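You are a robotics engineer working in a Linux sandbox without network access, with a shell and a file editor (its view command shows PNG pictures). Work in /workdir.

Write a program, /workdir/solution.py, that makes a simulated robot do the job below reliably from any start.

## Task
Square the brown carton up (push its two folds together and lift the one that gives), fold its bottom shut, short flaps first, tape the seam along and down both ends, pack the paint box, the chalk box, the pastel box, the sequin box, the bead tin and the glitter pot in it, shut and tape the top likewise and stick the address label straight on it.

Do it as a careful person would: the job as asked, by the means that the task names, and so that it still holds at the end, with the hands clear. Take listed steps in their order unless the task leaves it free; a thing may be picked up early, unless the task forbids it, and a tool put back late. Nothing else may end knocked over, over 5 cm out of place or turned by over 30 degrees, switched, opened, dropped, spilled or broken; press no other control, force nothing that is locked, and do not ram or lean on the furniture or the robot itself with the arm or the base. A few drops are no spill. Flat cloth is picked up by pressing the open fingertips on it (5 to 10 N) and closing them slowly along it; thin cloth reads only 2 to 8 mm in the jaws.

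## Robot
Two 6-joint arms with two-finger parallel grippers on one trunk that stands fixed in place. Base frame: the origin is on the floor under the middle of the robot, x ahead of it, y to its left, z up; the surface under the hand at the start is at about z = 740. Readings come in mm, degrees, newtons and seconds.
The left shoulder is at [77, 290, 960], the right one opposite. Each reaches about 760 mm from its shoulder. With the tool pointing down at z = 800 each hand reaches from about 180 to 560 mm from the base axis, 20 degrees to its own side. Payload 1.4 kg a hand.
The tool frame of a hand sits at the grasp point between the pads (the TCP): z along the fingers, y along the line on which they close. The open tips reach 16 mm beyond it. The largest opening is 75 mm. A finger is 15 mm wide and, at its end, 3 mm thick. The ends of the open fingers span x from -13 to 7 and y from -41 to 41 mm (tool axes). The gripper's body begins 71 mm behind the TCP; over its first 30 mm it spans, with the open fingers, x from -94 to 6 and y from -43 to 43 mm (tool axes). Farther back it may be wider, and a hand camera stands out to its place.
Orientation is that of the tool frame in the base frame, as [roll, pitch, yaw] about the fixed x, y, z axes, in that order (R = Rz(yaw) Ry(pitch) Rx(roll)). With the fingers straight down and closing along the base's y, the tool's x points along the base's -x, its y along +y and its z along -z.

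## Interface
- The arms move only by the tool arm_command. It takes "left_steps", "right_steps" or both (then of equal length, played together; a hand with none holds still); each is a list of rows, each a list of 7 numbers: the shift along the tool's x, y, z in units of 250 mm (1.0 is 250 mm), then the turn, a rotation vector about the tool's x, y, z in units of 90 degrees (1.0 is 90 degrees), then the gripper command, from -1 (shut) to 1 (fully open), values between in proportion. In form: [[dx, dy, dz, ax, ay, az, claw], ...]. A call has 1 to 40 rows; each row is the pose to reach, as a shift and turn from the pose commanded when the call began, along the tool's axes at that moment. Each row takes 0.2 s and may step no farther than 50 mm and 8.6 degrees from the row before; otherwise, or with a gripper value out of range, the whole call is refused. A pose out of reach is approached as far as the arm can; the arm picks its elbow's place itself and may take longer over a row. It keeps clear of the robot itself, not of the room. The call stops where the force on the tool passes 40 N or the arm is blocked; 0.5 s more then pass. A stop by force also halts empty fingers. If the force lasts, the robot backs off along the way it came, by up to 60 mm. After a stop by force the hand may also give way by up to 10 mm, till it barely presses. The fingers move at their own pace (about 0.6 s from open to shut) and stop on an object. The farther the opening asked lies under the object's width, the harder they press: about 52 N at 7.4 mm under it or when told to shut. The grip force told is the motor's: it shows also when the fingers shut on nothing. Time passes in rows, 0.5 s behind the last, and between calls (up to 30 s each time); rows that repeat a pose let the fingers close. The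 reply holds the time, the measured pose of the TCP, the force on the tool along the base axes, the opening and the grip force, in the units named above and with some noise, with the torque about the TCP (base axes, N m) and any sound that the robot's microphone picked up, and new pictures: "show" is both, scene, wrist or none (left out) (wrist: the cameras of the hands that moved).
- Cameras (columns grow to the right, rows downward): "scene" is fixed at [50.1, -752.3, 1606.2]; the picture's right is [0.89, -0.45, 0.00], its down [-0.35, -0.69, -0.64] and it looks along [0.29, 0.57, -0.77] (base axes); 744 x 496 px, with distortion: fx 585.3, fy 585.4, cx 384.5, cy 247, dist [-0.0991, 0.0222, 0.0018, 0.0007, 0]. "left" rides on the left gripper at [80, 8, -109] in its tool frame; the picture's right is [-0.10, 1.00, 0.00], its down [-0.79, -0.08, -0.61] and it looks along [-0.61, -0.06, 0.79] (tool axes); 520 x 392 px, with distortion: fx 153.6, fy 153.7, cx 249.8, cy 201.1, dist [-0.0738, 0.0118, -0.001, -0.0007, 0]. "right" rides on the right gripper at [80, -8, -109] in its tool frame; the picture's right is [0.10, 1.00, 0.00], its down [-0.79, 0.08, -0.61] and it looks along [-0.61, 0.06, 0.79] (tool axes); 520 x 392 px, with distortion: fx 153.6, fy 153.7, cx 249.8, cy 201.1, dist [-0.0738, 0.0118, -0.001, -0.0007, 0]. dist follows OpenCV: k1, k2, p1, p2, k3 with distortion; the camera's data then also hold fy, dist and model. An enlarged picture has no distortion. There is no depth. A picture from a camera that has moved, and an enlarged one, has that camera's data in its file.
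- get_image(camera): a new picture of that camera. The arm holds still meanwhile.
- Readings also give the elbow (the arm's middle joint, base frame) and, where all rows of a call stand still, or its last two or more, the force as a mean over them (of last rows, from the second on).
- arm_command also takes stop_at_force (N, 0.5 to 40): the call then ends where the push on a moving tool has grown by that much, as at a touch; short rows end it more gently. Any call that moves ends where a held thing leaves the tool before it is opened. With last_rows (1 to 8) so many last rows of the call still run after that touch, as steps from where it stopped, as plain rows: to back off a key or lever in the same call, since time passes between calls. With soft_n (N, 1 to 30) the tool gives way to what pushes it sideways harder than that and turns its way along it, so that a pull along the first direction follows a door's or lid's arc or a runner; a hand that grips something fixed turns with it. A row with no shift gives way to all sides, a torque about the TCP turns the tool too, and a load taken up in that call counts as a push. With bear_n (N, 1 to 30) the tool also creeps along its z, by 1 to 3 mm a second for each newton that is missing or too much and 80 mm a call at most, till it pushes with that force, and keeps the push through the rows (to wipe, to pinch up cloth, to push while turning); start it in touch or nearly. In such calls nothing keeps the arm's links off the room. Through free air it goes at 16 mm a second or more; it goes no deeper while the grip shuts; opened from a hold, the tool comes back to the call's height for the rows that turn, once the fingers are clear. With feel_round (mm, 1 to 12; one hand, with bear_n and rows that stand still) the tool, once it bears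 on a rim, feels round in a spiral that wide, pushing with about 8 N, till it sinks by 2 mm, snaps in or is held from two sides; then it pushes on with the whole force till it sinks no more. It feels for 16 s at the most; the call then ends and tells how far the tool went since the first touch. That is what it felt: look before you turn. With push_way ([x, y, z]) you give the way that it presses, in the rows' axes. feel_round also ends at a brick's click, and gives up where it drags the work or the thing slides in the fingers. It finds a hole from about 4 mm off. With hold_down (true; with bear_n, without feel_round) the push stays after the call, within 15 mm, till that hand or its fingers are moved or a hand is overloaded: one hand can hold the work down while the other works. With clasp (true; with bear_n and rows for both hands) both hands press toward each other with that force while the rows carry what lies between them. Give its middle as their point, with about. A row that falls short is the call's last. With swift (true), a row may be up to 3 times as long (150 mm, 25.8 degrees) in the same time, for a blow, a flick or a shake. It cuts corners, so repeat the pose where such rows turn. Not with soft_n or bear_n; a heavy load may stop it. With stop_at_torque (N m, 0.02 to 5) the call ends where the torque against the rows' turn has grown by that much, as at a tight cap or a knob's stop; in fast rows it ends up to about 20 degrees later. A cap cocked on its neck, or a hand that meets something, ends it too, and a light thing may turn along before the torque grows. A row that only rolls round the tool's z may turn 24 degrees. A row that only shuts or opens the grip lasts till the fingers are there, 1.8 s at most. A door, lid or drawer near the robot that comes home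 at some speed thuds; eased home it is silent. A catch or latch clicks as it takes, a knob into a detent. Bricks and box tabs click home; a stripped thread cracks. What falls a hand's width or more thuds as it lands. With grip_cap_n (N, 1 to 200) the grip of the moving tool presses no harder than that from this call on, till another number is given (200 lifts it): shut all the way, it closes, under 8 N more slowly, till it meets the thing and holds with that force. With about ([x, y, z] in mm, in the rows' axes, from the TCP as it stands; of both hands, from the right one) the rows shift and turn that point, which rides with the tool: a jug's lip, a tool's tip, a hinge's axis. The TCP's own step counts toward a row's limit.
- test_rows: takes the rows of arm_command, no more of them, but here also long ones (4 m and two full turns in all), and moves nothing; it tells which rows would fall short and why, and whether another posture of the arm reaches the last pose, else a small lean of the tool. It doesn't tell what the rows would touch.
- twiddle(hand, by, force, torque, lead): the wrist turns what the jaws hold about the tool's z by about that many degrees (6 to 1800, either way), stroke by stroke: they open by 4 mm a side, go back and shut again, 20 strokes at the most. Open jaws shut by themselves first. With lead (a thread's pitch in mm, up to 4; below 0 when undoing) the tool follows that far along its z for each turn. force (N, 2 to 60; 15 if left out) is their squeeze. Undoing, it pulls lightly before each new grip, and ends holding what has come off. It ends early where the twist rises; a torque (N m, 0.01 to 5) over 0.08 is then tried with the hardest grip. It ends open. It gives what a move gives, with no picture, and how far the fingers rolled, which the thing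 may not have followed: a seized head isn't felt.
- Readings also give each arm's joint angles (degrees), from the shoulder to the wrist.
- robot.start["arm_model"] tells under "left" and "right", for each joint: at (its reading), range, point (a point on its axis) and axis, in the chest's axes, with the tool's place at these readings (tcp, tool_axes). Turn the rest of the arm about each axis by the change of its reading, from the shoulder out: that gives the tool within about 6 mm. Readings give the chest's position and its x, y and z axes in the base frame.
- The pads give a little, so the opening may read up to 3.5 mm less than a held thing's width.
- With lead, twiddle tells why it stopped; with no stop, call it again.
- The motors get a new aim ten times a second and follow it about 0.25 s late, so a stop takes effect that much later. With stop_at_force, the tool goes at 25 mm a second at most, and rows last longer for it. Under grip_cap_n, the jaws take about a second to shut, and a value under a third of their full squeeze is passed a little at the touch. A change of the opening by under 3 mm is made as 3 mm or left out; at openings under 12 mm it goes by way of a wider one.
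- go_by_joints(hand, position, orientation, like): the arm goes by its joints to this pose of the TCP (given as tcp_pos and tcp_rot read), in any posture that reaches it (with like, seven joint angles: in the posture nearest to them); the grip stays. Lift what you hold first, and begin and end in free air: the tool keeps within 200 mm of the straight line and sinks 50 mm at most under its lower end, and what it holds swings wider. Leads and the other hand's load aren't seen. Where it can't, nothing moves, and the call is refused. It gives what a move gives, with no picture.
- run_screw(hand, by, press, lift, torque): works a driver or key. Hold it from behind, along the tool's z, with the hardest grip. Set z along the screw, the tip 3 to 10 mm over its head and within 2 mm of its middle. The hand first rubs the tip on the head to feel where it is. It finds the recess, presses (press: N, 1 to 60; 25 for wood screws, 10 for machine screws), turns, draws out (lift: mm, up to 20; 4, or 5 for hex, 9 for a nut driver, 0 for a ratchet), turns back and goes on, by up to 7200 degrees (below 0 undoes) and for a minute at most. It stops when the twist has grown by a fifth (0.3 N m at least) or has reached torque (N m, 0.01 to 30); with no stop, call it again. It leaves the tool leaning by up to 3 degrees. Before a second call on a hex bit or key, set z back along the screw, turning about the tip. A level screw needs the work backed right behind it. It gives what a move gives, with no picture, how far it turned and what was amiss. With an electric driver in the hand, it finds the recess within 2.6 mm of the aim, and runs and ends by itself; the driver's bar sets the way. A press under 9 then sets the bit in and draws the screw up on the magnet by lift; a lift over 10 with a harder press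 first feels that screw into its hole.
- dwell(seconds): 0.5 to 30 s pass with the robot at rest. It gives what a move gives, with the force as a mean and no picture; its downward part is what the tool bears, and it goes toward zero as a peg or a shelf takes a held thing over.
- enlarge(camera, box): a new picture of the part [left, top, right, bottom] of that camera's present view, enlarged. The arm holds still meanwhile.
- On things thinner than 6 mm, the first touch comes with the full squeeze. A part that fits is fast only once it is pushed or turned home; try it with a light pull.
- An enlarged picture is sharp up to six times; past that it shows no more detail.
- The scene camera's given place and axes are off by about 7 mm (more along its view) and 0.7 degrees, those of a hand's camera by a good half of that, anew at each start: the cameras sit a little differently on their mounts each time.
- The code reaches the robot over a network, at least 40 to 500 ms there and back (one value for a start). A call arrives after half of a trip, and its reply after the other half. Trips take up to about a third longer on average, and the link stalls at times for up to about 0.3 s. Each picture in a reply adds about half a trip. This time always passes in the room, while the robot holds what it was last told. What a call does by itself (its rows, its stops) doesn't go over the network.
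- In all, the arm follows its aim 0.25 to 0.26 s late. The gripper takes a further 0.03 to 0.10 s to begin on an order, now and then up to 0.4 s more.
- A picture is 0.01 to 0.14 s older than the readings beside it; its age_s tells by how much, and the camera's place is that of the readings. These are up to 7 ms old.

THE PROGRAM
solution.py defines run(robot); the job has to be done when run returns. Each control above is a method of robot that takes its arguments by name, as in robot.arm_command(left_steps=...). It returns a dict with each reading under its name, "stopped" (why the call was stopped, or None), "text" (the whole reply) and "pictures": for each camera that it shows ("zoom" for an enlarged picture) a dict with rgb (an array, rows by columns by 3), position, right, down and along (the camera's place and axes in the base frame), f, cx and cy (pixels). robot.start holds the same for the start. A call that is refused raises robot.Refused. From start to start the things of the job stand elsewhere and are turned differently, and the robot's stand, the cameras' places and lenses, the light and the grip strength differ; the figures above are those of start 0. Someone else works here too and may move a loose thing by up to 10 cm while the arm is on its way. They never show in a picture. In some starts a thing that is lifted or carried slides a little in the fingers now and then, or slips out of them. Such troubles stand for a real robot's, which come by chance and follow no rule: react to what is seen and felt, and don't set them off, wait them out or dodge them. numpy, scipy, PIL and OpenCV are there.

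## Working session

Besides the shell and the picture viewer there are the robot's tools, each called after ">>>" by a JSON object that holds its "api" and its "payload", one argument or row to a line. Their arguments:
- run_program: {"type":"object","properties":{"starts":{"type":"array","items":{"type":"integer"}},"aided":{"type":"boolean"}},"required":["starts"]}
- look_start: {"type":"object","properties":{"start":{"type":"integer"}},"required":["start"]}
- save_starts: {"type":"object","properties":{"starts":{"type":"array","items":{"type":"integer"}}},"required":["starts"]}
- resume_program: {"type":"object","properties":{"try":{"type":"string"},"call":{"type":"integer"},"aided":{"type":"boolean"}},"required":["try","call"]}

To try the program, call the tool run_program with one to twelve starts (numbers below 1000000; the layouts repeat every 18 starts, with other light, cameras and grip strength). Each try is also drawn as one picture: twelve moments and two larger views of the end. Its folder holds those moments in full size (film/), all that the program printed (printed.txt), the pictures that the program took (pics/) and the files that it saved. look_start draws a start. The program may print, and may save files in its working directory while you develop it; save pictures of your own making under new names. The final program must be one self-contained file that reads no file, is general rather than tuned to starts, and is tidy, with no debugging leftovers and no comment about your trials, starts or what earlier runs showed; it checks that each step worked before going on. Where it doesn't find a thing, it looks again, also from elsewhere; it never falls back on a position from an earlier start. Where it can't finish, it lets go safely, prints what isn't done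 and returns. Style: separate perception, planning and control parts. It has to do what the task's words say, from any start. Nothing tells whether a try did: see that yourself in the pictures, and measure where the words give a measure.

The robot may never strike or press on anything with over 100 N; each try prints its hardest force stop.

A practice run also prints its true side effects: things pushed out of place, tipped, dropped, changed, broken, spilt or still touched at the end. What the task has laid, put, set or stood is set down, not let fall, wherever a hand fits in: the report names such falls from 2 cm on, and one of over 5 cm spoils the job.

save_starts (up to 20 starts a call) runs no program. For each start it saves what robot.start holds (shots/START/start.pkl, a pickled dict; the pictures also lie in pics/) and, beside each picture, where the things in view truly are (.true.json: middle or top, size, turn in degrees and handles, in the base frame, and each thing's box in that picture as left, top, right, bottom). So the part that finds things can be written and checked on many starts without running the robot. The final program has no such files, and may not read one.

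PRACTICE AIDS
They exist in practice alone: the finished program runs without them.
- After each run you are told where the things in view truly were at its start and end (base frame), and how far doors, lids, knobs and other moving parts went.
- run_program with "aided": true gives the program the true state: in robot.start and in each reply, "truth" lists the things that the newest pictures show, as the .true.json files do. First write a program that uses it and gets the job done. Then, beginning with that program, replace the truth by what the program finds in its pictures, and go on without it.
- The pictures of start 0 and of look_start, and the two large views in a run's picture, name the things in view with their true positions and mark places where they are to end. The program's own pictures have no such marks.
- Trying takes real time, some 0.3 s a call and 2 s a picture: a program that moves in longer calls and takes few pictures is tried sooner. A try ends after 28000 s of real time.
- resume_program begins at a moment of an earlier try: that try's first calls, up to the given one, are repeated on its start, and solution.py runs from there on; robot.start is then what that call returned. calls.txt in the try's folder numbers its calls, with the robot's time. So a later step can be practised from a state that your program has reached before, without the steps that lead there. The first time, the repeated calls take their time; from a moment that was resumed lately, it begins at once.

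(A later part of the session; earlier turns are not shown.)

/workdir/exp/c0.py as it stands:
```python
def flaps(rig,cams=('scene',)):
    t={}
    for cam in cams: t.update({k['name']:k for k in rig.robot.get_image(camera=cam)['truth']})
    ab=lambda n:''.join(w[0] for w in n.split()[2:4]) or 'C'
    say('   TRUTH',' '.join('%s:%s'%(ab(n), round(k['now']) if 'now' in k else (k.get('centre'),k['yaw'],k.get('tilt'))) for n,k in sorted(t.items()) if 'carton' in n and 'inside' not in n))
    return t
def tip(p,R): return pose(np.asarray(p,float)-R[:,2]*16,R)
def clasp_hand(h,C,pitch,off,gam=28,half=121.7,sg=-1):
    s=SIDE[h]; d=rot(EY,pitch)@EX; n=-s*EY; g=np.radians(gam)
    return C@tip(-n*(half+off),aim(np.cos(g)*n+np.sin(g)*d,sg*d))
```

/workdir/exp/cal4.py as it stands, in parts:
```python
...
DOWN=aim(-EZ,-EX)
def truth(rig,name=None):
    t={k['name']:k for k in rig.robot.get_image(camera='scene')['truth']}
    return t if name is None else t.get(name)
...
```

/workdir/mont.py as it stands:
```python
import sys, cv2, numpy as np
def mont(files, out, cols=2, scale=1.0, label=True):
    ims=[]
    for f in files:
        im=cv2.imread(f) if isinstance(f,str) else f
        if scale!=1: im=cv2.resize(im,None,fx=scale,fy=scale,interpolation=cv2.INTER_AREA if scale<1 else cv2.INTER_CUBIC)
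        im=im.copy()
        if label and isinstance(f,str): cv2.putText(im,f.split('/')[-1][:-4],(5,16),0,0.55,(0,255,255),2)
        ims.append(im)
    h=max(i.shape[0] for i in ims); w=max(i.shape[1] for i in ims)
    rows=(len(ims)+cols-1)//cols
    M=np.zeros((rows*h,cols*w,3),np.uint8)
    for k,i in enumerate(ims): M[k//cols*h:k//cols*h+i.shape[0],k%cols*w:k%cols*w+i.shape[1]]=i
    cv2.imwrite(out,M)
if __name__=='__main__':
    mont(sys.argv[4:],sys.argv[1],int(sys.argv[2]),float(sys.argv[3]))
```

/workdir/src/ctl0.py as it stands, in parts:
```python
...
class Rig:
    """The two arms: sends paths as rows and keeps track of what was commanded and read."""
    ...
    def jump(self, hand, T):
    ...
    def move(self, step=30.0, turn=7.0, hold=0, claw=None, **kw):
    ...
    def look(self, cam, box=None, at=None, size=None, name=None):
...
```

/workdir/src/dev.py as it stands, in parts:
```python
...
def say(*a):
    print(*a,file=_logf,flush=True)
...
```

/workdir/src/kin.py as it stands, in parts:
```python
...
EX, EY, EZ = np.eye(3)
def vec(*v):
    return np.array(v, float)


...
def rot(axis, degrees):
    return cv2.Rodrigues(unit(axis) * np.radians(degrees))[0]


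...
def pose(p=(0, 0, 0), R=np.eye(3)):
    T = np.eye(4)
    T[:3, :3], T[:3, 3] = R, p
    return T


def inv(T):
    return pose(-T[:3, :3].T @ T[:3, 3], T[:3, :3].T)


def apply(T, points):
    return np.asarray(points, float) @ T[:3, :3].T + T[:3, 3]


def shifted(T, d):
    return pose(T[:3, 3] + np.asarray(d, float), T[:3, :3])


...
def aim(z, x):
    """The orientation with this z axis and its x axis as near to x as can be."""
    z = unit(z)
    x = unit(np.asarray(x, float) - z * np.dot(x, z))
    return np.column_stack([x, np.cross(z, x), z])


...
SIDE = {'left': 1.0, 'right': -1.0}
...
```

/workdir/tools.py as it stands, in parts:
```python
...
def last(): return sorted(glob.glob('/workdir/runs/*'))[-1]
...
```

```bash
cd /workdir; ./show 3 0.7
```

```text
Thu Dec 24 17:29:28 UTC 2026
move 3 l [438.  76. 842.] err [1. 1. 3.] 1d F [1.2 0.7 1.5] o 59.7 
move 3 r [ 356. -225.  840.] err [-0.  1.  1.] 0d F [-0.2 -0.8  1.7] o 60.1 
move 4 l [430.  57. 842.] err [-2.  1.  3.] 1d F [ 3.8 10.   0.5] o 59.7 
move 4 r [ 361. -210.  841.] err [-0. -3.  2.] 0d F [ -3.4 -12.    3.4] o 59.7 
   TRUTH C:([407.0, -75.0, 742.0], -105.0, 0) bb:0 bw:90 lb:0 lt:1 lw:90 rb:0 rt:0 rw:90
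move 8 l [431.  58. 844.] err [-0.  2. -5.] 0d F [ 3.4  7.6 -1.9] o 59.7 
move 8 r [ 361. -209.  847.] err [-1. -2. -2.] 0d F [-2.9 -8.4 -2.4] o 59.7 
   TRUTH C:([408.0, -74.0, 746.0], -105.0, 1) bb:0 bw:91 lb:0 lt:1 lw:89 rb:0 rt:0 rw:89
move 10 l [433.  58. 853.] err [ 1.  2. -5.] 1d F [ 3.6  7.2 -2.1] o 59.7 
move 10 r [ 363. -209.  857.] err [ 1. -2. -2.] 0d F [-1.2 -9.2 -2.1] o 59.7 
   TRUTH C:([409.0, -74.0, 755.0], -105.0, 1) bb:0 bw:91 lb:0 lt:1 lw:89 rb:0 rt:0 rw:89
move 12 l [434.  58. 863.] err [ 2.  2. -5.] 1d F [ 3.3  9.  -3.3] o 59.7 
move 12 r [ 363. -209.  867.] err [ 2. -2. -2.] 1d F [-2.8 -9.1 -2.2] o 59.7 
   TRUTH C:([410.0, -74.0, 765.0], -105.0, 1) bb:0 bw:91 lb:0 lt:1 lw:89 rb:0 rt:0 rw:89
move 14 l [433.  58. 879.] err [ 1.  2. -5.] 1d F [ 3.4  8.7 -2. ] o 59.7 
move 14 r [ 363. -208.  882.] err [ 1. -2. -2.] 1d F [-2.3 -9.2 -1.4] o 59.7 
   TRUTH C:([409.0, -74.0, 780.0], -105.0, 1) bb:0 bw:91 lb:0 lt:1 lw:89 rb:0 rt:0 rw:89
move 18 l [429.  61. 894.] err [ 1.  2. -8.] 1d F [ 3.5  8.8 -1.5] o 59.7 
move 18 r [ 363. -206.  902.] err [ 0. -2. -3.] 1d F [-1.8 -8.5 -2. ] o 59.7 
   TRUTH C:([395.0, -70.0, 799.0], -104.0, 8) bb:0 bt:0 bw:92 lb:0 lt:1 lw:88 rb:0 rt:0 rw:88
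move 20 l [420.  55. 908.] err [-6. -7. -1.] 2d F [ 3.8  2.6 -0.8] o 59.7 
move 20 r [ 358. -195.  917.] err [-7.  8.  1.] 3d F [-0.8 -1.5 -1.2] o 60.1 
   TRUTH C:([377.0, -79.0, 778.0], -110.0, 18) bb:0 bt:0 bw:65 lb:0 lt:1 lw:115 rb:0 rt:0 rw:115
move 22 l [413.  56. 917.] err [-9. -9. -1.] 3d F [ 0.8  1.1 -1.1] o 59.7 
move 22 r [ 358. -192.  930.] err [-8.  9.  2.] 3d F [-0.1 -1.3 -1.7] o 60.1 
   TRUTH C:([374.0, -80.0, 780.0], -108.0, 19) bb:0 bt:0 bw:63 lb:0 lt:1 lw:117 rb:0 rt:0 rw:117
move 24 l [410.  58. 927.] err [ -9. -10.  -0.] 3d F [ 1.8 -1.  -0.9] o 59.7 
move 24 r [ 361. -190.  944.] err [-7.  9.  5.] 3d F [-0.3  0.8  0.1] o 59.7 
   TRUTH C:([351.0, -93.0, 742.0], -98.0, 0) bb:0 bt:0 bw:83 lb:0 lt:1 lw:97 rb:0 rt:0 rw:97
move 26 l [403.  59. 931.] err [-11. -14.   3.] 3d F [ 1.3 -1.  -1.7] o 59.7 
move 26 r [ 364. -185.  948.] err [-7. 11.  6.] 3d F [-1.2  0.4 -0.2] o 60.1 
   TRUTH C:([351.0, -93.0, 742.0], -98.0, 0) bb:0 bt:0 bw:88 lb:0 lt:1 lw:92 rb:0 rt:0 rw:92
move 28 l [397.  62. 933.] err [-12. -14.   4.] 4d F [-1.3 -0.6 -0.1] o 59.7 
move 28 r [ 368. -182.  949.] err [-6. 11.  6.] 3d F [-1.1 -0.1 -0.3] o 60.1 
   TRUTH C:([351.0, -93.0, 742.0], -98.0, 0) bb:0 bt:0 bw:93 lb:0 lt:1 lw:87 rb:0 rt:0 rw:87
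```

```bash
cd /workdir; ls runs/017_start4/pics | tr '\n' ' '; python3 mont.py tmp/a.png 4 0.6 runs/017_start4/v0[1-4]*.png $(ls runs/017_start4/pics/*scene.png | sed -n '6,9p')
```

```text
067_scene.json 067_scene.png 073_scene.json 073_scene.png 074_zoom.json 074_zoom.png 075_zoom.json 075_zoom.png 077_scene.json 077_scene.png 079_scene.json 079_scene.png 081_scene.json 081_scene.png 083_scene.json 083_scene.png 084_zoom.json 084_zoom.png 085_zoom.json 085_zoom.png 087_scene.json 087_scene.png 089_scene.json 089_scene.png 091_scene.json 091_scene.png 093_scene.json 093_scene.png 095_scene.json 095_scene.png 097_scene.json 097_scene.png 098_zoom.json 098_zoom.png 099_zoom.json 099_zoom.png 
```

View /workdir/tmp/a.png

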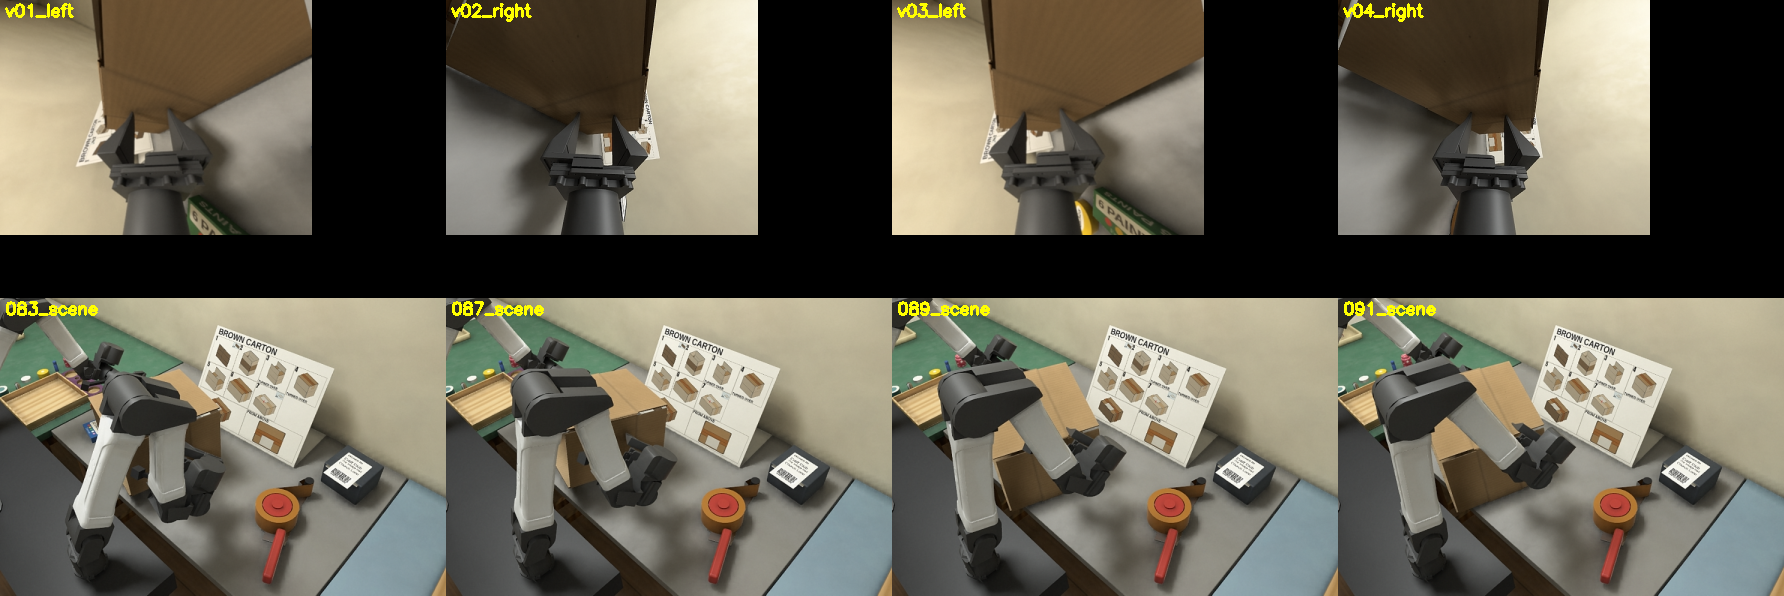

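```bash
cd /workdir; cat > tmp/l.py <<'E'
from tools import *
L=pickle.load(open(last()+'/log.pkl','rb'))
for i,(n,kw,r) in enumerate(L):
    if n=='arm_command' and i>=4: print(i,len(kw['left_steps']),r['t'],np.delete(r['left_joint angles'],2),np.delete(r['right_joint angles'],2),r['left_ft_torque'],r['right_ft_torque'])
print(L[20][2]['text'])
E
./py tmp/l.py; python3 mont.py tmp/a.png 2 1 runs/017_start4/pics/087_scene.png runs/017_start4/pics/089_scene.png
```

```text
4 11 91.0 [ 10.5  49.5 118.5 -45.7  23.1  84.4] [-15.2  45.6 155.9 -83.3  27.6  91.4] [0.21, 0.03, -0.19] [-0.17, 0.11, 0.19]
8 4 93.1 [ 10.4  48.5 118.9 -44.6  24.   84.1] [-14.9  42.7 156.8 -81.   28.2  91.3] [0.05, -0.08, -0.09] [-0.07, 0.0, 0.09]
10 4 94.7 [ 10.4  46.4 119.3 -42.9  24.6  84.1] [-14.7  38.9 157.3 -77.7  28.5  91.4] [0.07, -0.03, 0.0] [-0.04, 0.03, 0.04]
12 4 96.4 [ 10.4  44.4 119.7 -41.4  24.9  84.1] [-14.6  35.2 157.9 -74.9  28.8  91.6] [0.06, -0.09, -0.06] [-0.09, 0.01, 0.03]
14 5 98.3 [ 10.4  41.4 120.2 -38.8  24.9  84.1] [-14.6  29.4 158.7 -69.9  28.9  91.6] [0.03, -0.03, -0.07] [-0.06, -0.03, 0.08]
18 4 100.4 [ 10.1  37.  120.3 -28.8  25.3  85.9] [-14.1  16.5 156.  -45.2  29.2  89.6] [0.15, -0.11, -0.08] [-0.08, 0.0, 0.08]
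20 4 102.1 [ 11.1  34.4 119.4 -20.9  23.9  87.6] [-12.3  11.  151.7 -27.   27.2  87.5] [0.03, 0.01, 0.02] [-0.07, 0.06, 0.03]
22 4 103.8 [ 11.1  32.1 118.5 -11.6  23.5  88.3] [-11.6   7.6 147.3 -12.2  27.3  86.6] [0.01, -0.04, 0.0] [-0.03, 0.0, 0.05]
24 4 105.4 [ 10.9  30.2 117.2  -2.8  23.5  89.8] [-11.1   6.7 140.8   4.1  27.1  84.8] [-0.03, -0.05, 0.02] [-0.03, 0.06, 0.03]
26 5 107.3 [ 11.   29.5 116.1   5.5  23.   92.4] [ -9.8   8.9 134.4  17.7  28.   84. ] [0.03, -0.01, 0.02] [-0.03, -0.01, -0.02]
28 5 109.2 [ 10.6  29.1 114.7  14.8  22.9  94. ] [ -9.1  13.  127.3  31.2  28.4  82.6] [0.02, -0.03, 0.0] [0.02, 0.01, 0.0]
t: 102.1
left_tcp_pos: [423.5, 55.4, 914.1]
left_tcp_rot: [-110.0, -36.3, -161.0]
left_wrist_force: [3.8, 2.6, -0.8]
left_ft_torque: [0.03, 0.01, 0.02]
left_opening: 59.7
left_grasp_force: 0.2
left_joint angles: [11.1, 34.4, 0.0, 119.4, -20.9, 23.9, 87.6]
left_elbow: [225.9, 267.0, 1178.0]
right_tcp_pos: [365.8, -194.4, 921.9]
right_tcp_rot: [114.3, -37.3, 132.7]
right_wrist_force: [-0.8, -1.5, -1.2]
right_ft_torque: [-0.07, 0.06, 0.03]
right_opening: 60.1
right_grasp_force: 0.0
right_joint angles: [-12.3, 11.0, 0.0, 151.7, -27.0, 27.2, 87.5]
right_elbow: [129.0, -315.0, 1218.8]
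left joints allow a turn about the tool's z of: [210.0, -30.0]
right joints allow a turn about the tool's z of: [30.0, -220.0]
chest position: [0.2, 0.1, 960.2]
chest axes: [[1.0, 0.0, 0.0], [0.0, 1.0, 0.0], [0.0, 0.0, 1.0]]
stops so far: 1, the hardest at 40 N
```

```bash
cd /workdir; cat > exp/e9.py <<'E'
def experiment(robot):
    rig=Rig(robot)
    C=pose((407,-76,827),rot(EZ,-15)); p0=35; F=13
    rig.claw=dict(left=1,right=1)
    rig.jump('right',shifted(clasp_hand('right',C,p0,70),(0,0,60))); rig.jump('left',shifted(clasp_hand('left',C,p0,70),(0,0,80)))
    def both(C,off,f,**kw): return {h:(clasp_hand(h,C,p0,off),-SIDE[h]*C[:3,1]*f) for h in SIDE}
    rig.move(**both(C,15,0),step=15); rig.move(**both(C,0,F),step=5,hold=2); flaps(rig)
    rig.move(**both(shifted(C,(0,0,30)),0,F),step=5,hold=1); flaps(rig)
    for a in (5,10,15,20,30,45,60,75,90):
        r=np.radians(a); K=pose((407-a*0.3,-76+a*0.3,740+20+87*np.cos(r)+136*np.sin(r)),rot(EZ,-15+a/6)@rot(EY,a))
        rig.move(**both(K,0,F),step=5,turn=2,hold=1); t=flaps(rig); say('   expect',apply(K,(0,0,-85)))
        if abs(t['brown carton left wall']['now']-90)>12: return
    K=shifted(K,(0,0,-20))
    rig.move(**both(K,0,F),step=4,hold=2); flaps(rig)
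    rig.move(**both(K,40,0),step=8); flaps(rig); rig.look('scene',at=K[:3,3],size=700)
E
./b exp/g0.py exp/c0.py exp/e9.py
```

```text
EXC Traceback (most recent call last):
  File "solution.py", line 350, in run
    try: experiment(robot)
         ~~~~~~~~~~^^^^^^^
  File "solution.py", line 434, in experiment
    if abs(t['brown carton left wall']['now']-90)>12: return
           ~^^^^^^^^^^^^^^^^^^^^^^^^^^
KeyError: 'brown carton left wall'

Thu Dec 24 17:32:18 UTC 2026
```

>>> {"api": "resume_program", "payload": {
  "try": "009_start4",
  "call": 51,
  "aided": true
}}

```text
start 4: the program ran to its end; ended at 97 s after 11 calls; force stops 0; side effects: order carton right is still touched; order carton left is still touched; picture: runs/018_start4/film.png
truly, at the start (base frame, mm): brown carton middle [441.0, -61.0, 742.0], turned -110.0 degrees; paint box middle [465.0, 187.0, 754.0], turned 158.0 degrees; brown carton inside top [400.0, -45.0, 828.0], turned -110.0 degrees; chalk box middle [345.0, 187.0, 751.0], turned -102.0 degrees; pastel box middle [447.0, 299.0, 750.0], turned -51.0 degrees; sequin box middle [589.0, 113.0, 752.0], turned 129.0 degrees; bead tin middle [569.0, 216.0, 752.0], turned -116.0 degrees; glitter pot middle [677.0, 190.0, 756.0], turned 167.0 degrees; address label middle [681.0, -525.0, 815.0], turned -95.0 degrees; wooden gift tray middle [350.0, 480.0, 755.0], turned -90.0 degrees; round tape measure middle [394.0, 658.0, 752.0], turned 90.0 degrees; brown carton back bottom flap middle [294.0, -187.0, 752.0], turned to 0.0 degrees (shut 90.0, open 0.0); ribbon roll middle [220.0, 658.0, 753.0], turned 90.0 degrees; needle case middle [451.0, 658.0, 763.0], turned 90.0 degrees; brown carton right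 bottom flap middle [285.0, -221.0, 745.0], turned to -0.0 degrees (shut 90.0, open 0.0); brown carton back wall middle [382.0, -220.0, 752.0], turned to 178.0 degrees (shut 90.0, open 0.0)
truly, at the end (base frame, mm): brown carton middle [417.0, -56.0, 797.0], turned -92.0 degrees; paint box middle [477.0, 213.0, 754.0], turned 146.0 degrees; brown carton inside top [374.0, -14.0, 874.0], turned -92.0 degrees; chalk box middle [345.0, 187.0, 751.0], turned -102.0 degrees; pastel box middle [448.0, 300.0, 750.0], turned -50.0 degrees; sequin box middle [589.0, 113.0, 752.0], turned 129.0 degrees; bead tin middle [569.0, 216.0, 752.0], turned -116.0 degrees; glitter pot middle [677.0, 190.0, 756.0], turned 167.0 degrees; address label middle [681.0, -525.0, 815.0], turned -95.0 degrees; brown carton left wall middle [420.0, 32.0, 826.0], turned to 48.0 degrees (shut 90.0, open 0.0); brown carton right wall middle [413.0, -184.0, 937.0], turned to 48.0 degrees (shut 90.0, open 0.0); brown carton right bottom flap middle [323.0, -181.0, 937.0], turned to -0.3 degrees (shut 90.0, open 0.0); brown carton left bottom flap middle [330.0, 35.0, 826.0], turned to 0.3 degrees (shut 90.0, open 0.0); brown carton left top flap middle [510.0, 29.0, 826.0], turned to 1.1 degrees (shut 90.0, open 0.0); brown carton back wall middle [416.0, -96.0, 965.0], turned to 132.0 degrees (shut 90.0, open 0.0); brown carton back bottom flap middle [322.0, -93.0, 965.0], turned to 0.1 degrees (shut 90.0, open 0.0)
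truly, parts that move: brown carton back bottom flap turns from 90 (shut) to 0 (open) degrees: 0 at the start, 0 to 0.1 on the way, 0.1 at the end; brown carton right bottom flap turns from 90 (shut) to 0 (open) degrees: -0 at the start, -0.3 to -0 on the way, -0.3 at the end; brown carton back wall turns from 90 (shut) to 0 (open) degrees: 178 at the start, 90.1 to 178 on the way, 132 at the end; brown carton right wall turns from 90 (shut) to 0 (open) degrees: 86.6 at the start, 48 to 89.9 on the way, 48 at the end; brown carton right top flap turns from 90 (shut) to 0 (open) degrees: 0.1 at the start, 0.1 to 0.1 on the way, 0.1 at the end; brown carton left wall turns from 90 (shut) to 0 (open) degrees: 86.6 at the start, 48 to 89.9 on the way, 48 at the end; brown carton left top flap turns from 90 (shut) to 0 (open) degrees: 1.2 at the start, 1.1 to 1.2 on the way, 1.1 at the end; brown carton left bottom flap turns from 90 (shut) to 0 (open) degrees: 0.3 at the start, 0.3 to 0.3 on the way, 0.3 at the end
```

```bash
cd /workdir; ./show 3 0.7
```

```text
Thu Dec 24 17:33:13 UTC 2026
move 3 l [442.  72. 835.] err [2. 1. 3.] 0d F [0.4 1.1 1.7] o 74.9 
move 3 r [ 362. -220.  833.] err [-0.  0.  2.] 0d F [-1.  -1.3  2.2] o 74.9 
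move 4 l [433.  57. 834.] err [-3. -0.  3.] 1d F [ 4.5 14.2  0.3] o 74.6 
move 4 r [ 363. -208.  833.] err [-3. -3.  2.] 1d F [ -5.2 -14.2  -0.4] o 74.9 
   TRUTH C:([407.0, -73.0, 742.0], -105.0, 0) bt:0 bw:90 lb:0 lt:1 lw:90 rb:0 rt:0 rw:90
move 6 l [435.  58. 855.] err [-1.  1. -6.] 0d F [ 3.8 12.1 -3.2] o 74.6 
move 6 r [ 366. -207.  861.] err [ 0. -1. -0.] 0d F [ -2.2 -11.3  -2.6] o 74.9 
   TRUTH C:([409.0, -71.0, 766.0], -105.0, 2) bt:0 bw:92 lb:0 lt:1 lw:88 rb:0 rt:0 rw:88
move 8 l [431.  59. 860.] err [-2.  0. -4.] 1d F [ 0.6  9.8 -1.8] o 74.9 
move 8 r [ 369. -205.  868.] err [ 2. -0.  5.] 2d F [-2.3 -9.6 -3.5] o 74.9 
   TRUTH C:([403.0, -67.0, 760.0], -102.0, 8) bt:0 bw:100 lb:0 lt:1 lw:80 rb:0 rt:0 rw:80
   expect [398.3 -72.7 773.8]
move 10 l [409.  36. 878.] err [-21. -25.   4.] 6d F [ 0.9  0.7 -0.9] o 74.9 
move 10 r [ 362. -190.  880.] err [-6. 14.  5.] 4d F [ 0.8 -1.6 -0.2] o 74.9 
   TRUTH C:([417.0, -56.0, 797.0], -92.0, 28) bb:0 bw:132 lb:0 lt:1 lw:48 rb:0 rw:48
   expect [389.6 -69.6 785.6]ls: cannot access 'runs/018_start4/v*.png': No such file or directory
Traceback (most recent call last):
  File "/workdir/mont.py", line 16, in <module>
    mont(sys.argv[4:],sys.argv[1],int(sys.argv[2]),float(sys.argv[3]))
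    ~~~~^^^^^^^^^^^^^^^^^^^^^^^^^^^^^^^^^^^^^^^^^^^^^^^^^^^^^^^^^^^^^^
  File "/workdir/mont.py", line 10, in mont
    h=max(i.shape[0] for i in ims); w=max(i.shape[1] for i in ims)
ValueError: max() iterable argument is empty
```

```bash
cd /workdir; sed -i 's/F=13/F=4.5/; s/740+20+87/740+4+87/; s/K,(0,0,-20)/K,(0,0,-6)/; s/shifted(C,(0,0,30))/shifted(C,(0,0,4))/; s/(5,10,15,20,30,45,60,75,90)/(10,20,30,45,60,75,90)/' exp/e9.py; sed -i "s/t\['brown carton left wall'\]/t.get('brown carton right wall',dict(now=90))/" exp/e9.py; sed -i 's/gam=28/gam=35/' exp/c0.py; sed -i 's/; python3 mont.py/; ls $d\/v*.png >\/dev\/null 2>\&1 \&\& python3 mont.py/' show; ./b exp/g0.py exp/c0.py exp/e9.py
```

```text
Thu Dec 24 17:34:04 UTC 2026
```

>>> {"api": "resume_program", "payload": {
  "try": "009_start4",
  "call": 51,
  "aided": true
}}

```text
start 4: the program ran to its end; ended at 110 s after 21 calls; force stops 0; side effects: order carton right is still touched; order carton back is still touched; order carton left is still touched; order carton left top is still touched; picture: runs/019_start4/film.png
truly, at the start (base frame, mm): brown carton middle [441.0, -61.0, 742.0], turned -110.0 degrees; paint box middle [465.0, 187.0, 754.0], turned 158.0 degrees; brown carton inside top [400.0, -45.0, 828.0], turned -110.0 degrees; chalk box middle [345.0, 187.0, 751.0], turned -102.0 degrees; pastel box middle [447.0, 299.0, 750.0], turned -51.0 degrees; sequin box middle [589.0, 113.0, 752.0], turned 129.0 degrees; bead tin middle [569.0, 216.0, 752.0], turned -116.0 degrees; glitter pot middle [677.0, 190.0, 756.0], turned 167.0 degrees; address label middle [681.0, -525.0, 815.0], turned -95.0 degrees; wooden gift tray middle [350.0, 480.0, 755.0], turned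 -90.0 degrees; round tape measure middle [394.0, 658.0, 752.0], turned 90.0 degrees; brown carton back bottom flap middle [294.0, -187.0, 752.0], turned to 0.0 degrees (shut 90.0, open 0.0); ribbon roll middle [220.0, 658.0, 753.0], turned 90.0 degrees; needle case middle [451.0, 658.0, 763.0], turned 90.0 degrees; brown carton right bottom flap middle [285.0, -221.0, 745.0], turned to -0.0 degrees (shut 90.0, open 0.0); brown carton back wall middle [382.0, -220.0, 752.0], turned to 178.0 degrees (shut 90.0, open 0.0)
truly, at the end (base frame, mm): brown carton middle [374.0, -96.0, 742.0], turned -79.0 degrees; paint box middle [477.0, 213.0, 754.0], turned 146.0 degrees; pastel box middle [448.0, 300.0, 750.0], turned -50.0 degrees; sequin box middle [589.0, 113.0, 752.0], turned 129.0 degrees; bead tin middle [569.0, 216.0, 752.0], turned -116.0 degrees; glitter pot middle [677.0, 190.0, 756.0], turned 167.0 degrees; address label middle [681.0, -525.0, 815.0], turned -95.0 degrees; brown carton right wall middle [393.0, -192.0, 826.0], turned to 106.4 degrees (shut 90.0, open 0.0); brown carton left top flap middle [435.0, 61.0, 826.0], turned to 4.5 degrees (shut 90.0, open 0.0); brown carton left wall middle [346.0, 47.0, 825.0], turned to 106.4 degrees (shut 90.0, open 0.0); brown carton right top flap middle [481.0, -174.0, 826.0], turned to 0.1 degrees (shut 90.0, open 0.0); brown carton right bottom flap middle [305.0, -209.0, 826.0], turned to -0.3 degrees (shut 90.0, open 0.0); brown carton back top flap middle [457.0, -30.0, 908.0], turned to 0.0 degrees (shut 90.0, open 0.0); brown carton back wall middle [365.0, -49.0, 908.0], turned to 73.6 degrees (shut 90.0, open 0.0); brown carton left bottom flap middle [258.0, 30.0, 825.0], turned to 0.2 degrees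 (shut 90.0, open 0.0); brown carton back bottom flap middle [273.0, -67.0, 908.0], turned to 0.1 degrees (shut 90.0, open 0.0)
truly, parts that move: brown carton back bottom flap turns from 90 (shut) to 0 (open) degrees: 0 at the start, 0 to 0.1 on the way, 0.1 at the end; brown carton right bottom flap turns from 90 (shut) to 0 (open) degrees: -0 at the start, -0.3 to -0 on the way, -0.3 at the end; brown carton back wall turns from 90 (shut) to 0 (open) degrees: 178 at the start, 73.6 to 178 on the way, 73.6 at the end; brown carton right wall turns from 90 (shut) to 0 (open) degrees: 86.6 at the start, 86.6 to 106.4 on the way, 106.4 at the end; brown carton right top flap turns from 90 (shut) to 0 (open) degrees: 0.1 at the start, 0.1 to 0.1 on the way, 0.1 at the end; brown carton left wall turns from 90 (shut) to 0 (open) degrees: 86.6 at the start, 86.6 to 106.4 on the way, 106.4 at the end; brown carton left top flap turns from 90 (shut) to 0 (open) degrees: 1.2 at the start, 1.2 to 4.5 on the way, 4.5 at the end; brown carton left bottom flap turns from 90 (shut) to 0 (open) degrees: 0.3 at the start, 0.2 to 0.3 on the way, 0.2 at the end
```

```bash
cd /workdir; ./show 3 0.7
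```

```text
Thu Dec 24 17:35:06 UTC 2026
move 3 l [440.  72. 835.] err [1. 1. 2.] 0d F [0.3 1.  3.4] o 74.9 
move 3 r [ 361. -219.  833.] err [ 0. -0.  1.] 0d F [-0.6 -2.5  4.4] o 74.9 
move 4 l [436.  59. 835.] err [1. 3. 3.] 1d F [0.8 6.2 1.1] o 74.9 
move 4 r [ 366. -208.  832.] err [ 2. -4. -1.] 1d F [-1.4 -7.2 -0.8] o 74.9 
   TRUTH C:([404.0, -71.0, 742.0], -105.0, 0) bt:0 bw:90 lb:0 lt:1 lw:90 rb:0 rt:0 rw:90
move 6 l [436.  59. 835.] err [ 2.  3. -1.] 1d F [ 2.4  5.7 -1. ] o 74.9 
move 6 r [ 366. -208.  835.] err [ 1. -4. -2.] 1d F [-2.1 -6.3 -1.5] o 74.9 
   TRUTH C:([404.0, -71.0, 742.0], -105.0, 0) bt:0 bw:90 lb:0 lt:1 lw:90 rb:0 rt:0 rw:90
move 8 l [431.  63. 855.] err [ 2.  3. -5.] 1d F [ 1.7  6.7 -0.9] o 74.9 
move 8 r [ 367. -205.  857.] err [ 1. -3. -3.] 1d F [-0.9 -4.7 -1.8] o 74.9 
   TRUTH C:([405.0, -70.0, 742.0], -104.0, 0) bt:0 bw:89 lb:0 lt:1 lw:91 rb:0 rt:0 rw:91
   expect [389.6 -69.6 769.6]
move 10 l [425.  67. 874.] err [ 2.  4. -6.] 1d F [ 2.3  5.7 -1.2] o 74.9 
move 10 r [ 369. -203.  877.] err [ 0. -2. -3.] 1d F [-1.  -5.2 -0.2] o 74.9 
   TRUTH C:([406.0, -71.0, 742.0], -103.0, 0) bb:0 bt:0 bw:88 lb:0 lt:1 lw:92 rb:0 rt:0 rw:92
   expect [372.5 -64.1 792.4]
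move 12 l [418.  71. 890.] err [ 0.  4. -6.] 1d F [ 0.6  5.9 -0.7] o 74.9 
move 12 r [ 370. -202.  892.] err [-0. -3. -3.] 1d F [-0.4 -7.  -0.8] o 74.9 
   TRUTH C:([405.0, -71.0, 742.0], -101.0, 0) bb:0 bt:0 bw:88 lb:0 lt:1 lw:92 rb:0 rt:0 rw:92
   expect [356.1 -59.6 813.7]
move 14 l [411.  75. 904.] err [ 2.  4. -7.] 1d F [-3.4  7.2 -0.6] o 74.9 
move 14 r [ 374. -199.  910.] err [-1. -3. -1.] 1d F [-2.  -6.3  0.7] o 74.9 
   TRUTH C:([402.0, -71.0, 742.0], -99.0, 0) bb:0 bt:0 bw:87 lb:0 lt:1 lw:93 rb:0 rt:0 rw:93
   expect [333.9 -54.7 841.6]
move 16 l [402.  78. 913.] err [ 1.  2. -1.] 1d F [-0.4  3.4 -0.3] o 74.9 
move 16 r [ 379. -195.  917.] err [ 1. -2.  3.] 1d F [-1.  -4.2  0.1] o 74.9 
   TRUTH C:([394.0, -72.0, 742.0], -94.0, 0) bb:0 bt:0 bw:85 lb:0 lt:1 lw:95 rb:0 rt:0 rw:95
   expect [315.7 -51.6 862.8]
move 18 l [393.  83. 906.] err [-1.  2. -1.] 1d F [-1.9  5.6 -0.1] o 74.9 
move 18 r [ 389. -188.  924.] err [ 7.  0. 18.] 4d F [-2.2 -5.7  4.5] o 74.6 
   TRUTH C:([390.0, -74.0, 743.0], -91.0, 1) bb:0 bt:0 bw:82 lb:0 lt:1 lw:98 rb:0 rt:0 rw:98
   expect [302.5 -49.9 875.9]
move 20 l [383.  87. 889.] err [-2.  1.  2.] 0d F [-1.4  5.3  1.2] o 74.9 
move 20 r [ 394. -185.  897.] err [ 9. -1. 10.] 4d F [ 1.  -5.7  2. ] o 74.9 
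   TRUTH C:([374.0, -96.0, 742.0], -79.0, 0) bb:0 bt:0 bw:74 lb:0 lt:4 lw:106 rb:0 rt:0 rw:106
   expect [295. -49. 880.]
```

```bash
cd /workdir; cat > exp/e10.py <<'E'
def experiment(robot):
    global say
    rig=Rig(robot); s0=say; say=lambda *a:None
    R=aim(vec(0.2,-0.3,-1),vec(-1,0,0))
    rig.jump('left',tip((440,20,830),R))
    rig.move(left=[tip((440,20,760),R),(tip((440,20,749),R),-EZ*28)],step=15,claw=-1)
    c=vec(400,-230,752)
    for name,R,claw in [('straight shut',DOWN,-1),('straight open',DOWN,1),('fwd20',rot(EY,-20)@DOWN,1),('fwd35',rot(EY,-35)@DOWN,1),('back20',rot(EY,20)@DOWN,1),('back33',rot(EY,33)@DOWN,1),('side30',rot(EZ,-90)@rot(EX,30)@DOWN,-1)]:
        if name=='side30': R=rot(EY,-30)@rot(EZ,60)@DOWN
        rig.move(right=tip(c+(0,0,40),R),claw=claw); out=[]
        for z,F in ((15,0),(0,12)):
            rig.move(right=(tip(c+(0,0,z),R),-EZ*F),step=8); f=[]
            for y in (-35,35,-35):
                rig.move(right=(tip(c+(0,y,z),R),-EZ*F),step=10); f.append(np.r_[rig.force['right'],rig.read['right'][1,3]-rig.aimed['right'][1,3]])
            out.append(np.r_[(f[2]-f[1])[[1,3]]/2,(f[2]+f[1])[2]/2])
        s0(name,'free',out[0],'pressed',out[1],'mu %.2f'%((out[1][0]-out[0][0])/(out[1][2]-out[0][2])),truth(rig,'brown carton')['centre'])
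        rig.move(right=tip(c+(0,-35,40),R))
E
./b exp/g0.py exp/c0.py exp/e10.py
```

```text
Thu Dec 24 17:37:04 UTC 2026solution.py:438: RuntimeWarning: invalid value encountered in scalar divide
  s0(name,'free',out[0],'pressed',out[1],'mu %.2f'%((out[1][0]-out[0][0])/(out[1][2]-out[0][2])),truth(rig,'brown carton')['centre'])
```

>>> {"api": "run_program", "payload": {
  "starts": [4],
  "aided": true
}}

```text
start 4: the program ran to its end; ended at 137 s after 79 calls; force stops 0; side effects: order carton left is still touched; picture: runs/020_start4/film.png
truly, at the start (base frame, mm): brown carton middle [441.0, -61.0, 742.0], turned -110.0 degrees; paint box middle [465.0, 187.0, 754.0], turned 158.0 degrees; brown carton inside top [400.0, -45.0, 828.0], turned -110.0 degrees; chalk box middle [345.0, 187.0, 751.0], turned -102.0 degrees; pastel box middle [447.0, 299.0, 750.0], turned -51.0 degrees; sequin box middle [589.0, 113.0, 752.0], turned 129.0 degrees; bead tin middle [569.0, 216.0, 752.0], turned -116.0 degrees; glitter pot middle [677.0, 190.0, 756.0], turned 167.0 degrees; address label middle [681.0, -525.0, 815.0], turned -95.0 degrees; wooden gift tray middle [350.0, 480.0, 755.0], turned -90.0 degrees; round tape measure middle [394.0, 658.0, 752.0], turned 90.0 degrees; brown carton back bottom flap middle [294.0, -187.0, 752.0], turned to 0.0 degrees (shut 90.0, open 0.0); ribbon roll middle [220.0, 658.0, 753.0], turned 90.0 degrees; needle case middle [451.0, 658.0, 763.0], turned 90.0 degrees; brown carton right bottom flap middle [285.0, -221.0, 745.0], turned to -0.0 degrees (shut 90.0, open 0.0); brown carton back wall middle [382.0, -220.0, 752.0], turned to 178.0 degrees (shut 90.0, open 0.0)
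truly, at the end (base frame, mm): brown carton middle [442.0, -60.0, 742.0], turned -110.0 degrees; paint box middle [465.0, 187.0, 754.0], turned 158.0 degrees; brown carton inside top [400.0, -45.0, 828.0], turned -110.0 degrees; chalk box middle [345.0, 187.0, 751.0], turned -102.0 degrees; pastel box middle [447.0, 299.0, 750.0], turned -51.0 degrees; sequin box middle [589.0, 113.0, 752.0], turned 129.0 degrees; bead tin middle [569.0, 216.0, 752.0], turned -116.0 degrees; glitter pot middle [677.0, 190.0, 756.0], turned 167.0 degrees; address label middle [681.0, -525.0, 815.0], turned -95.0 degrees; brown carton left wall middle [454.0, -27.0, 748.0], turned to 2.0 degrees (shut 90.0, open 0.0); brown carton right wall middle [372.0, -253.0, 745.0], turned to 2.0 degrees (shut 90.0, open 0.0); brown carton left bottom flap middle [369.0, 3.0, 748.0], turned to -0.0 degrees (shut 90.0, open 0.0); brown carton back wall middle [384.0, -220.0, 752.0], turned to 178.0 degrees (shut 90.0, open 0.0); brown carton right top flap middle [456.0, -284.0, 745.0], turned to 0.0 degrees (shut 90.0, open 0.0); brown carton back top flap middle [472.0, -252.0, 751.0], turned to 0.4 degrees (shut 90.0, open 0.0); brown carton front bottom flap middle [354.0, -28.0, 742.0], turned to 0.2 degrees (shut 90.0, open 0.0)
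truly, parts that move: brown carton back bottom flap turns from 90 (shut) to 0 (open) degrees: 0 at the start, 0 to 0 on the way, 0 at the end; brown carton right bottom flap turns from 90 (shut) to 0 (open) degrees: -0 at the start, -0 to -0 on the way, 0 at the end; brown carton back wall turns from 90 (shut) to 0 (open) degrees: 178 at the start, 178 to 178 on the way, 178 at the end; brown carton left wall turns from 90 (shut) to 0 (open) degrees: 2 at the start, 2 to 2 on the way, 2 at the end; brown carton left bottom flap turns from 90 (shut) to 0 (open) degrees: 0 at the start, 0 to 0 on the way, -0 at the end; brown carton front bottom flap turns from 90 (shut) to 0 (open) degrees: 0 at the start, 0 to 0.2 on the way, 0.2 at the end; brown carton left top flap turns from 90 (shut) to 0 (open) degrees: 0 at the start, 0 to 0 on the way, 0 at the end; brown carton front top flap turns from 90 (shut) to 0 (open) degrees: 0 at the start, 0 to 0 on the way, 0 at the end
```

```bash
cd /workdir; ./show 3 0.7
```

```text
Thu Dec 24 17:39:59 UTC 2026
straight shut free [ 0.2 -0.1 -0.6] pressed [ 5.2 29.4  9.6] mu 0.50 [441.0, -61.0, 742.0]
straight open free [1.2 0.7 0.1] pressed [ 8.2 29.3 15.1] mu 0.46 [441.0, -61.0, 742.0]
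fwd20 free [ 1.   0.  -0.8] pressed [ 8.6 28.7 18.6] mu 0.39 [441.0, -60.0, 742.0]
fwd35 free [ 0.   0.3 -2.2] pressed [ 7.6 29.4 25.9] mu 0.27 [442.0, -60.0, 742.0]
back20 free [ 0.2  0.8 -0.3] pressed [ 6.7 28.7 11.6] mu 0.55 [442.0, -60.0, 742.0]
back33 free [1.  1.6 0. ] pressed [ 6.4 29.6 13.1] mu 0.42 [442.0, -60.0, 742.0]
side30 free [ 0.8 -0.2 -0.9] pressed [ 7.  29.6 18.8] mu 0.31 [442.0, -60.0, 742.0]
```

```bash
cd /workdir; cat > exp/e10.py <<'E'
def experiment(robot):
    global say
    rig=Rig(robot); s0=say; say=lambda *a:None
    R=aim(vec(0.2,-0.3,-1),vec(-1,0,0))
    rig.jump('left',tip((440,20,830),R))
    rig.move(left=[tip((440,20,760),R),(tip((440,20,749),R),-EZ*28)],step=15,claw=-1)
    c=vec(400,-230,752)
    for name,R,claw,dz in [('straight open',DOWN,1,0),('fwd35',rot(EY,-35)@DOWN,1,7),('back25',rot(EY,25)@DOWN,1,1)]:
        rig.move(right=tip(c+(0,0,40),R),claw=claw); out=[]
        for z,F in ((15,0),(0,2),(0,5)):
            rig.move(right=(tip(c+(0,0,z+dz),R),-EZ*F),step=8); f=[]
            for y in (-55,55,-55):
                rig.move(right=(tip(c+(0,y,z+dz),R),-EZ*F),step=15); f.append(np.r_[rig.force['right'],(rig.read['right']-rig.aimed['right'])[1:3,3]])
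            s0(name,F,'Fy,lag',(f[2]-f[1])[[1,3]]/2,'Fz,dz',(f[2]+f[1])[[2,4]]/2)
        rig.move(right=tip(c+(0,-35,40),R))
E
./b exp/g0.py exp/c0.py exp/e10.py
```

```text
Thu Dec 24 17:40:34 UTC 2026
```

>>> {"api": "run_program", "payload": {
  "starts": [4],
  "aided": true
}}

```text
start 4: the program ran to its end; ended at 86 s after 44 calls; force stops 0; side effects: order carton left is still touched; picture: runs/021_start4/film.png
truly, at the start (base frame, mm): brown carton middle [441.0, -61.0, 742.0], turned -110.0 degrees; paint box middle [465.0, 187.0, 754.0], turned 158.0 degrees; brown carton inside top [400.0, -45.0, 828.0], turned -110.0 degrees; chalk box middle [345.0, 187.0, 751.0], turned -102.0 degrees; pastel box middle [447.0, 299.0, 750.0], turned -51.0 degrees; sequin box middle [589.0, 113.0, 752.0], turned 129.0 degrees; bead tin middle [569.0, 216.0, 752.0], turned -116.0 degrees; glitter pot middle [677.0, 190.0, 756.0], turned 167.0 degrees; address label middle [681.0, -525.0, 815.0], turned -95.0 degrees; wooden gift tray middle [350.0, 480.0, 755.0], turned -90.0 degrees; round tape measure middle [394.0, 658.0, 752.0], turned 90.0 degrees; brown carton back bottom flap middle [294.0, -187.0, 752.0], turned to 0.0 degrees (shut 90.0, open 0.0); ribbon roll middle [220.0, 658.0, 753.0], turned 90.0 degrees; needle case middle [451.0, 658.0, 763.0], turned 90.0 degrees; brown carton right bottom flap middle [285.0, -221.0, 745.0], turned to -0.0 degrees (shut 90.0, open 0.0); brown carton back wall middle [382.0, -220.0, 752.0], turned to 178.0 degrees (shut 90.0, open 0.0)
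truly, at the end (base frame, mm): brown carton middle [441.0, -61.0, 742.0], turned -111.0 degrees; paint box middle [465.0, 187.0, 754.0], turned 158.0 degrees; brown carton inside top [399.0, -45.0, 828.0], turned -111.0 degrees; chalk box middle [345.0, 187.0, 751.0], turned -102.0 degrees; pastel box middle [447.0, 299.0, 750.0], turned -51.0 degrees; sequin box middle [589.0, 113.0, 752.0], turned 129.0 degrees; bead tin middle [569.0, 216.0, 752.0], turned -116.0 degrees; glitter pot middle [677.0, 190.0, 756.0], turned 167.0 degrees; address label middle [681.0, -525.0, 815.0], turned -95.0 degrees; brown carton left wall middle [453.0, -28.0, 748.0], turned to 2.0 degrees (shut 90.0, open 0.0); brown carton right top flap middle [453.0, -284.0, 745.0], turned to -0.1 degrees (shut 90.0, open 0.0); brown carton back wall middle [381.0, -220.0, 752.0], turned to 178.0 degrees (shut 90.0, open 0.0); brown carton back top flap middle [469.0, -253.0, 751.0], turned to 0.5 degrees (shut 90.0, open 0.0); brown carton right wall middle [369.0, -253.0, 745.0], turned to 2.0 degrees (shut 90.0, open 0.0); brown carton left bottom flap middle [369.0, 4.0, 748.0], turned to 0.0 degrees (shut 90.0, open 0.0); brown carton front bottom flap middle [353.0, -28.0, 742.0], turned to 0.2 degrees (shut 90.0, open 0.0)
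truly, parts that move: brown carton back bottom flap turns from 90 (shut) to 0 (open) degrees: 0 at the start, 0 to 0 on the way, 0 at the end; brown carton right bottom flap turns from 90 (shut) to 0 (open) degrees: -0 at the start, -0 to -0 on the way, -0 at the end; brown carton back wall turns from 90 (shut) to 0 (open) degrees: 178 at the start, 178 to 178 on the way, 178 at the end; brown carton left wall turns from 90 (shut) to 0 (open) degrees: 2 at the start, 2 to 2 on the way, 2 at the end; brown carton left bottom flap turns from 90 (shut) to 0 (open) degrees: 0 at the start, 0 to 0 on the way, 0 at the end; brown carton front bottom flap turns from 90 (shut) to 0 (open) degrees: 0 at the start, 0 to 0.2 on the way, 0.2 at the end; brown carton left top flap turns from 90 (shut) to 0 (open) degrees: 0 at the start, 0 to 0 on the way, 0 at the end; brown carton front top flap turns from 90 (shut) to 0 (open) degrees: 0 at the start, 0 to 0 on the way, 0 at the end
```

```bash
cd /workdir; ./show 3 0.7
```

```text
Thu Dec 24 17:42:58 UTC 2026
straight open 0 Fy,lag [ 0.5 -0. ] Fz,dz [-0.3 -0.7]
straight open 2 Fy,lag [0.5 7.2] Fz,dz [ 0.8 -0.4]
straight open 5 Fy,lag [ 1. 15.] Fz,dz [2.4 0.3]
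fwd35 0 Fy,lag [ 1.1 -0.1] Fz,dz [-0.4 -1.6]
fwd35 2 Fy,lag [0.4 4.8] Fz,dz [ 0.8 -4.6]
fwd35 5 Fy,lag [ 2.1 21.4] Fz,dz [ 4.  -2.7]
back25 0 Fy,lag [-0.4  0.9] Fz,dz [-0.6 -0.8]
back25 2 Fy,lag [ 2.2 10.6] Fz,dz [2.  1.4]
back25 5 Fy,lag [ 3.  20.8] Fz,dz [3.3 1.4]
```

```bash
cd /workdir; python3 - <<'E'
import cv2,glob,numpy as np
f=sorted(glob.glob('runs/019_start4/pics/*scene.png')); print(f)
ims=[cv2.resize(cv2.imread(k)[40:400,60:460],None,fx=1.3,fy=1.3) for k in (f[1],f[4],f[6])]
cv2.imwrite('tmp/a.png',np.hstack(ims))
E
```

```text
['runs/019_start4/pics/067_scene.png', 'runs/019_start4/pics/073_scene.png', 'runs/019_start4/pics/075_scene.png', 'runs/019_start4/pics/077_scene.png', 'runs/019_start4/pics/079_scene.png', 'runs/019_start4/pics/081_scene.png', 'runs/019_start4/pics/083_scene.png', 'runs/019_start4/pics/085_scene.png', 'runs/019_start4/pics/087_scene.png', 'runs/019_start4/pics/089_scene.png']
```

View /workdir/tmp/a.png

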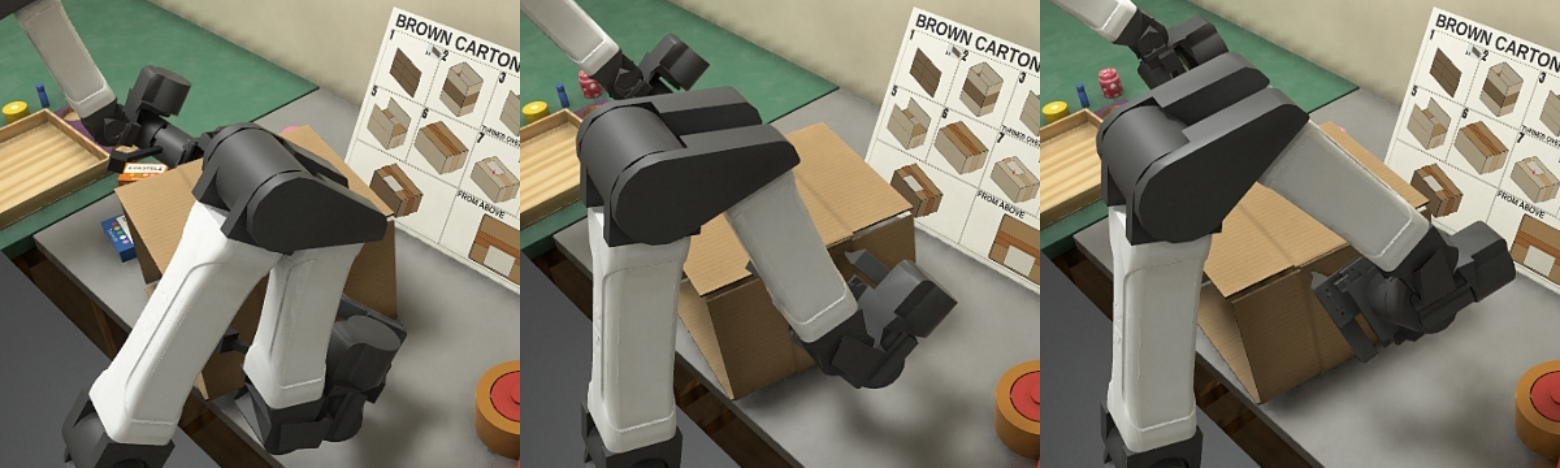

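```bash
cd /workdir; cat > exp/e11.py <<'E'
def experiment(robot):
    global say
    rig=Rig(robot); s0=say; say=lambda *a:None
    first=True; c=None
    for gam,p0,sg,F,claw in [(35,35,-1,4.5,1),(28,35,-1,4.5,1),(35,35,-1,4.5,-1),(45,80,-1,4.5,1),(25,60,1,4.5,1),(35,35,-1,8,1)]:
        c=truth(rig,'brown carton') or c
        C=pose((*c['centre'][:2],835),rot(EZ,c['yaw']+90))
        def both(C,off,f): return {h:(clasp_hand(h,C,p0,off,gam,sg=sg),-SIDE[h]*C[:3,1]*f) for h in SIDE}
        for h in SIDE: rig.jump(h,shifted(clasp_hand(h,C,p0,70,gam,sg=sg),(0,0,80)))
        rig.move(**both(C,25,0),step=15,claw=claw); rig.move(**both(C,3,F),step=5,hold=2)
        e=[(inv(C)@rig.read[h])[1,3]-(inv(C)@rig.aimed[h])[1,3] for h in SIDE]
        rig.move(**both(shifted(C,(0,0,25)),3,F),step=5,hold=1); t=truth(rig)
        s0(gam,p0,sg,F,claw,'e',np.array(e),t.get('brown carton',{}).get('centre'),t.get('brown carton right wall',{}).get('centre'),rig.force['left'],rig.force['right'])
        rig.move(**both(C,3,F),step=5); rig.move(**both(C,30,0),step=8); rig.move(**both(shifted(C,(0,0,80)),70,0))
E
./b exp/g0.py exp/c0.py exp/e11.py
```

```text
jump margin left [514.9072385658307, 134.52011116634483, 926.1071391863323] -15.36907461763451
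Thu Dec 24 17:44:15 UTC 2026
```

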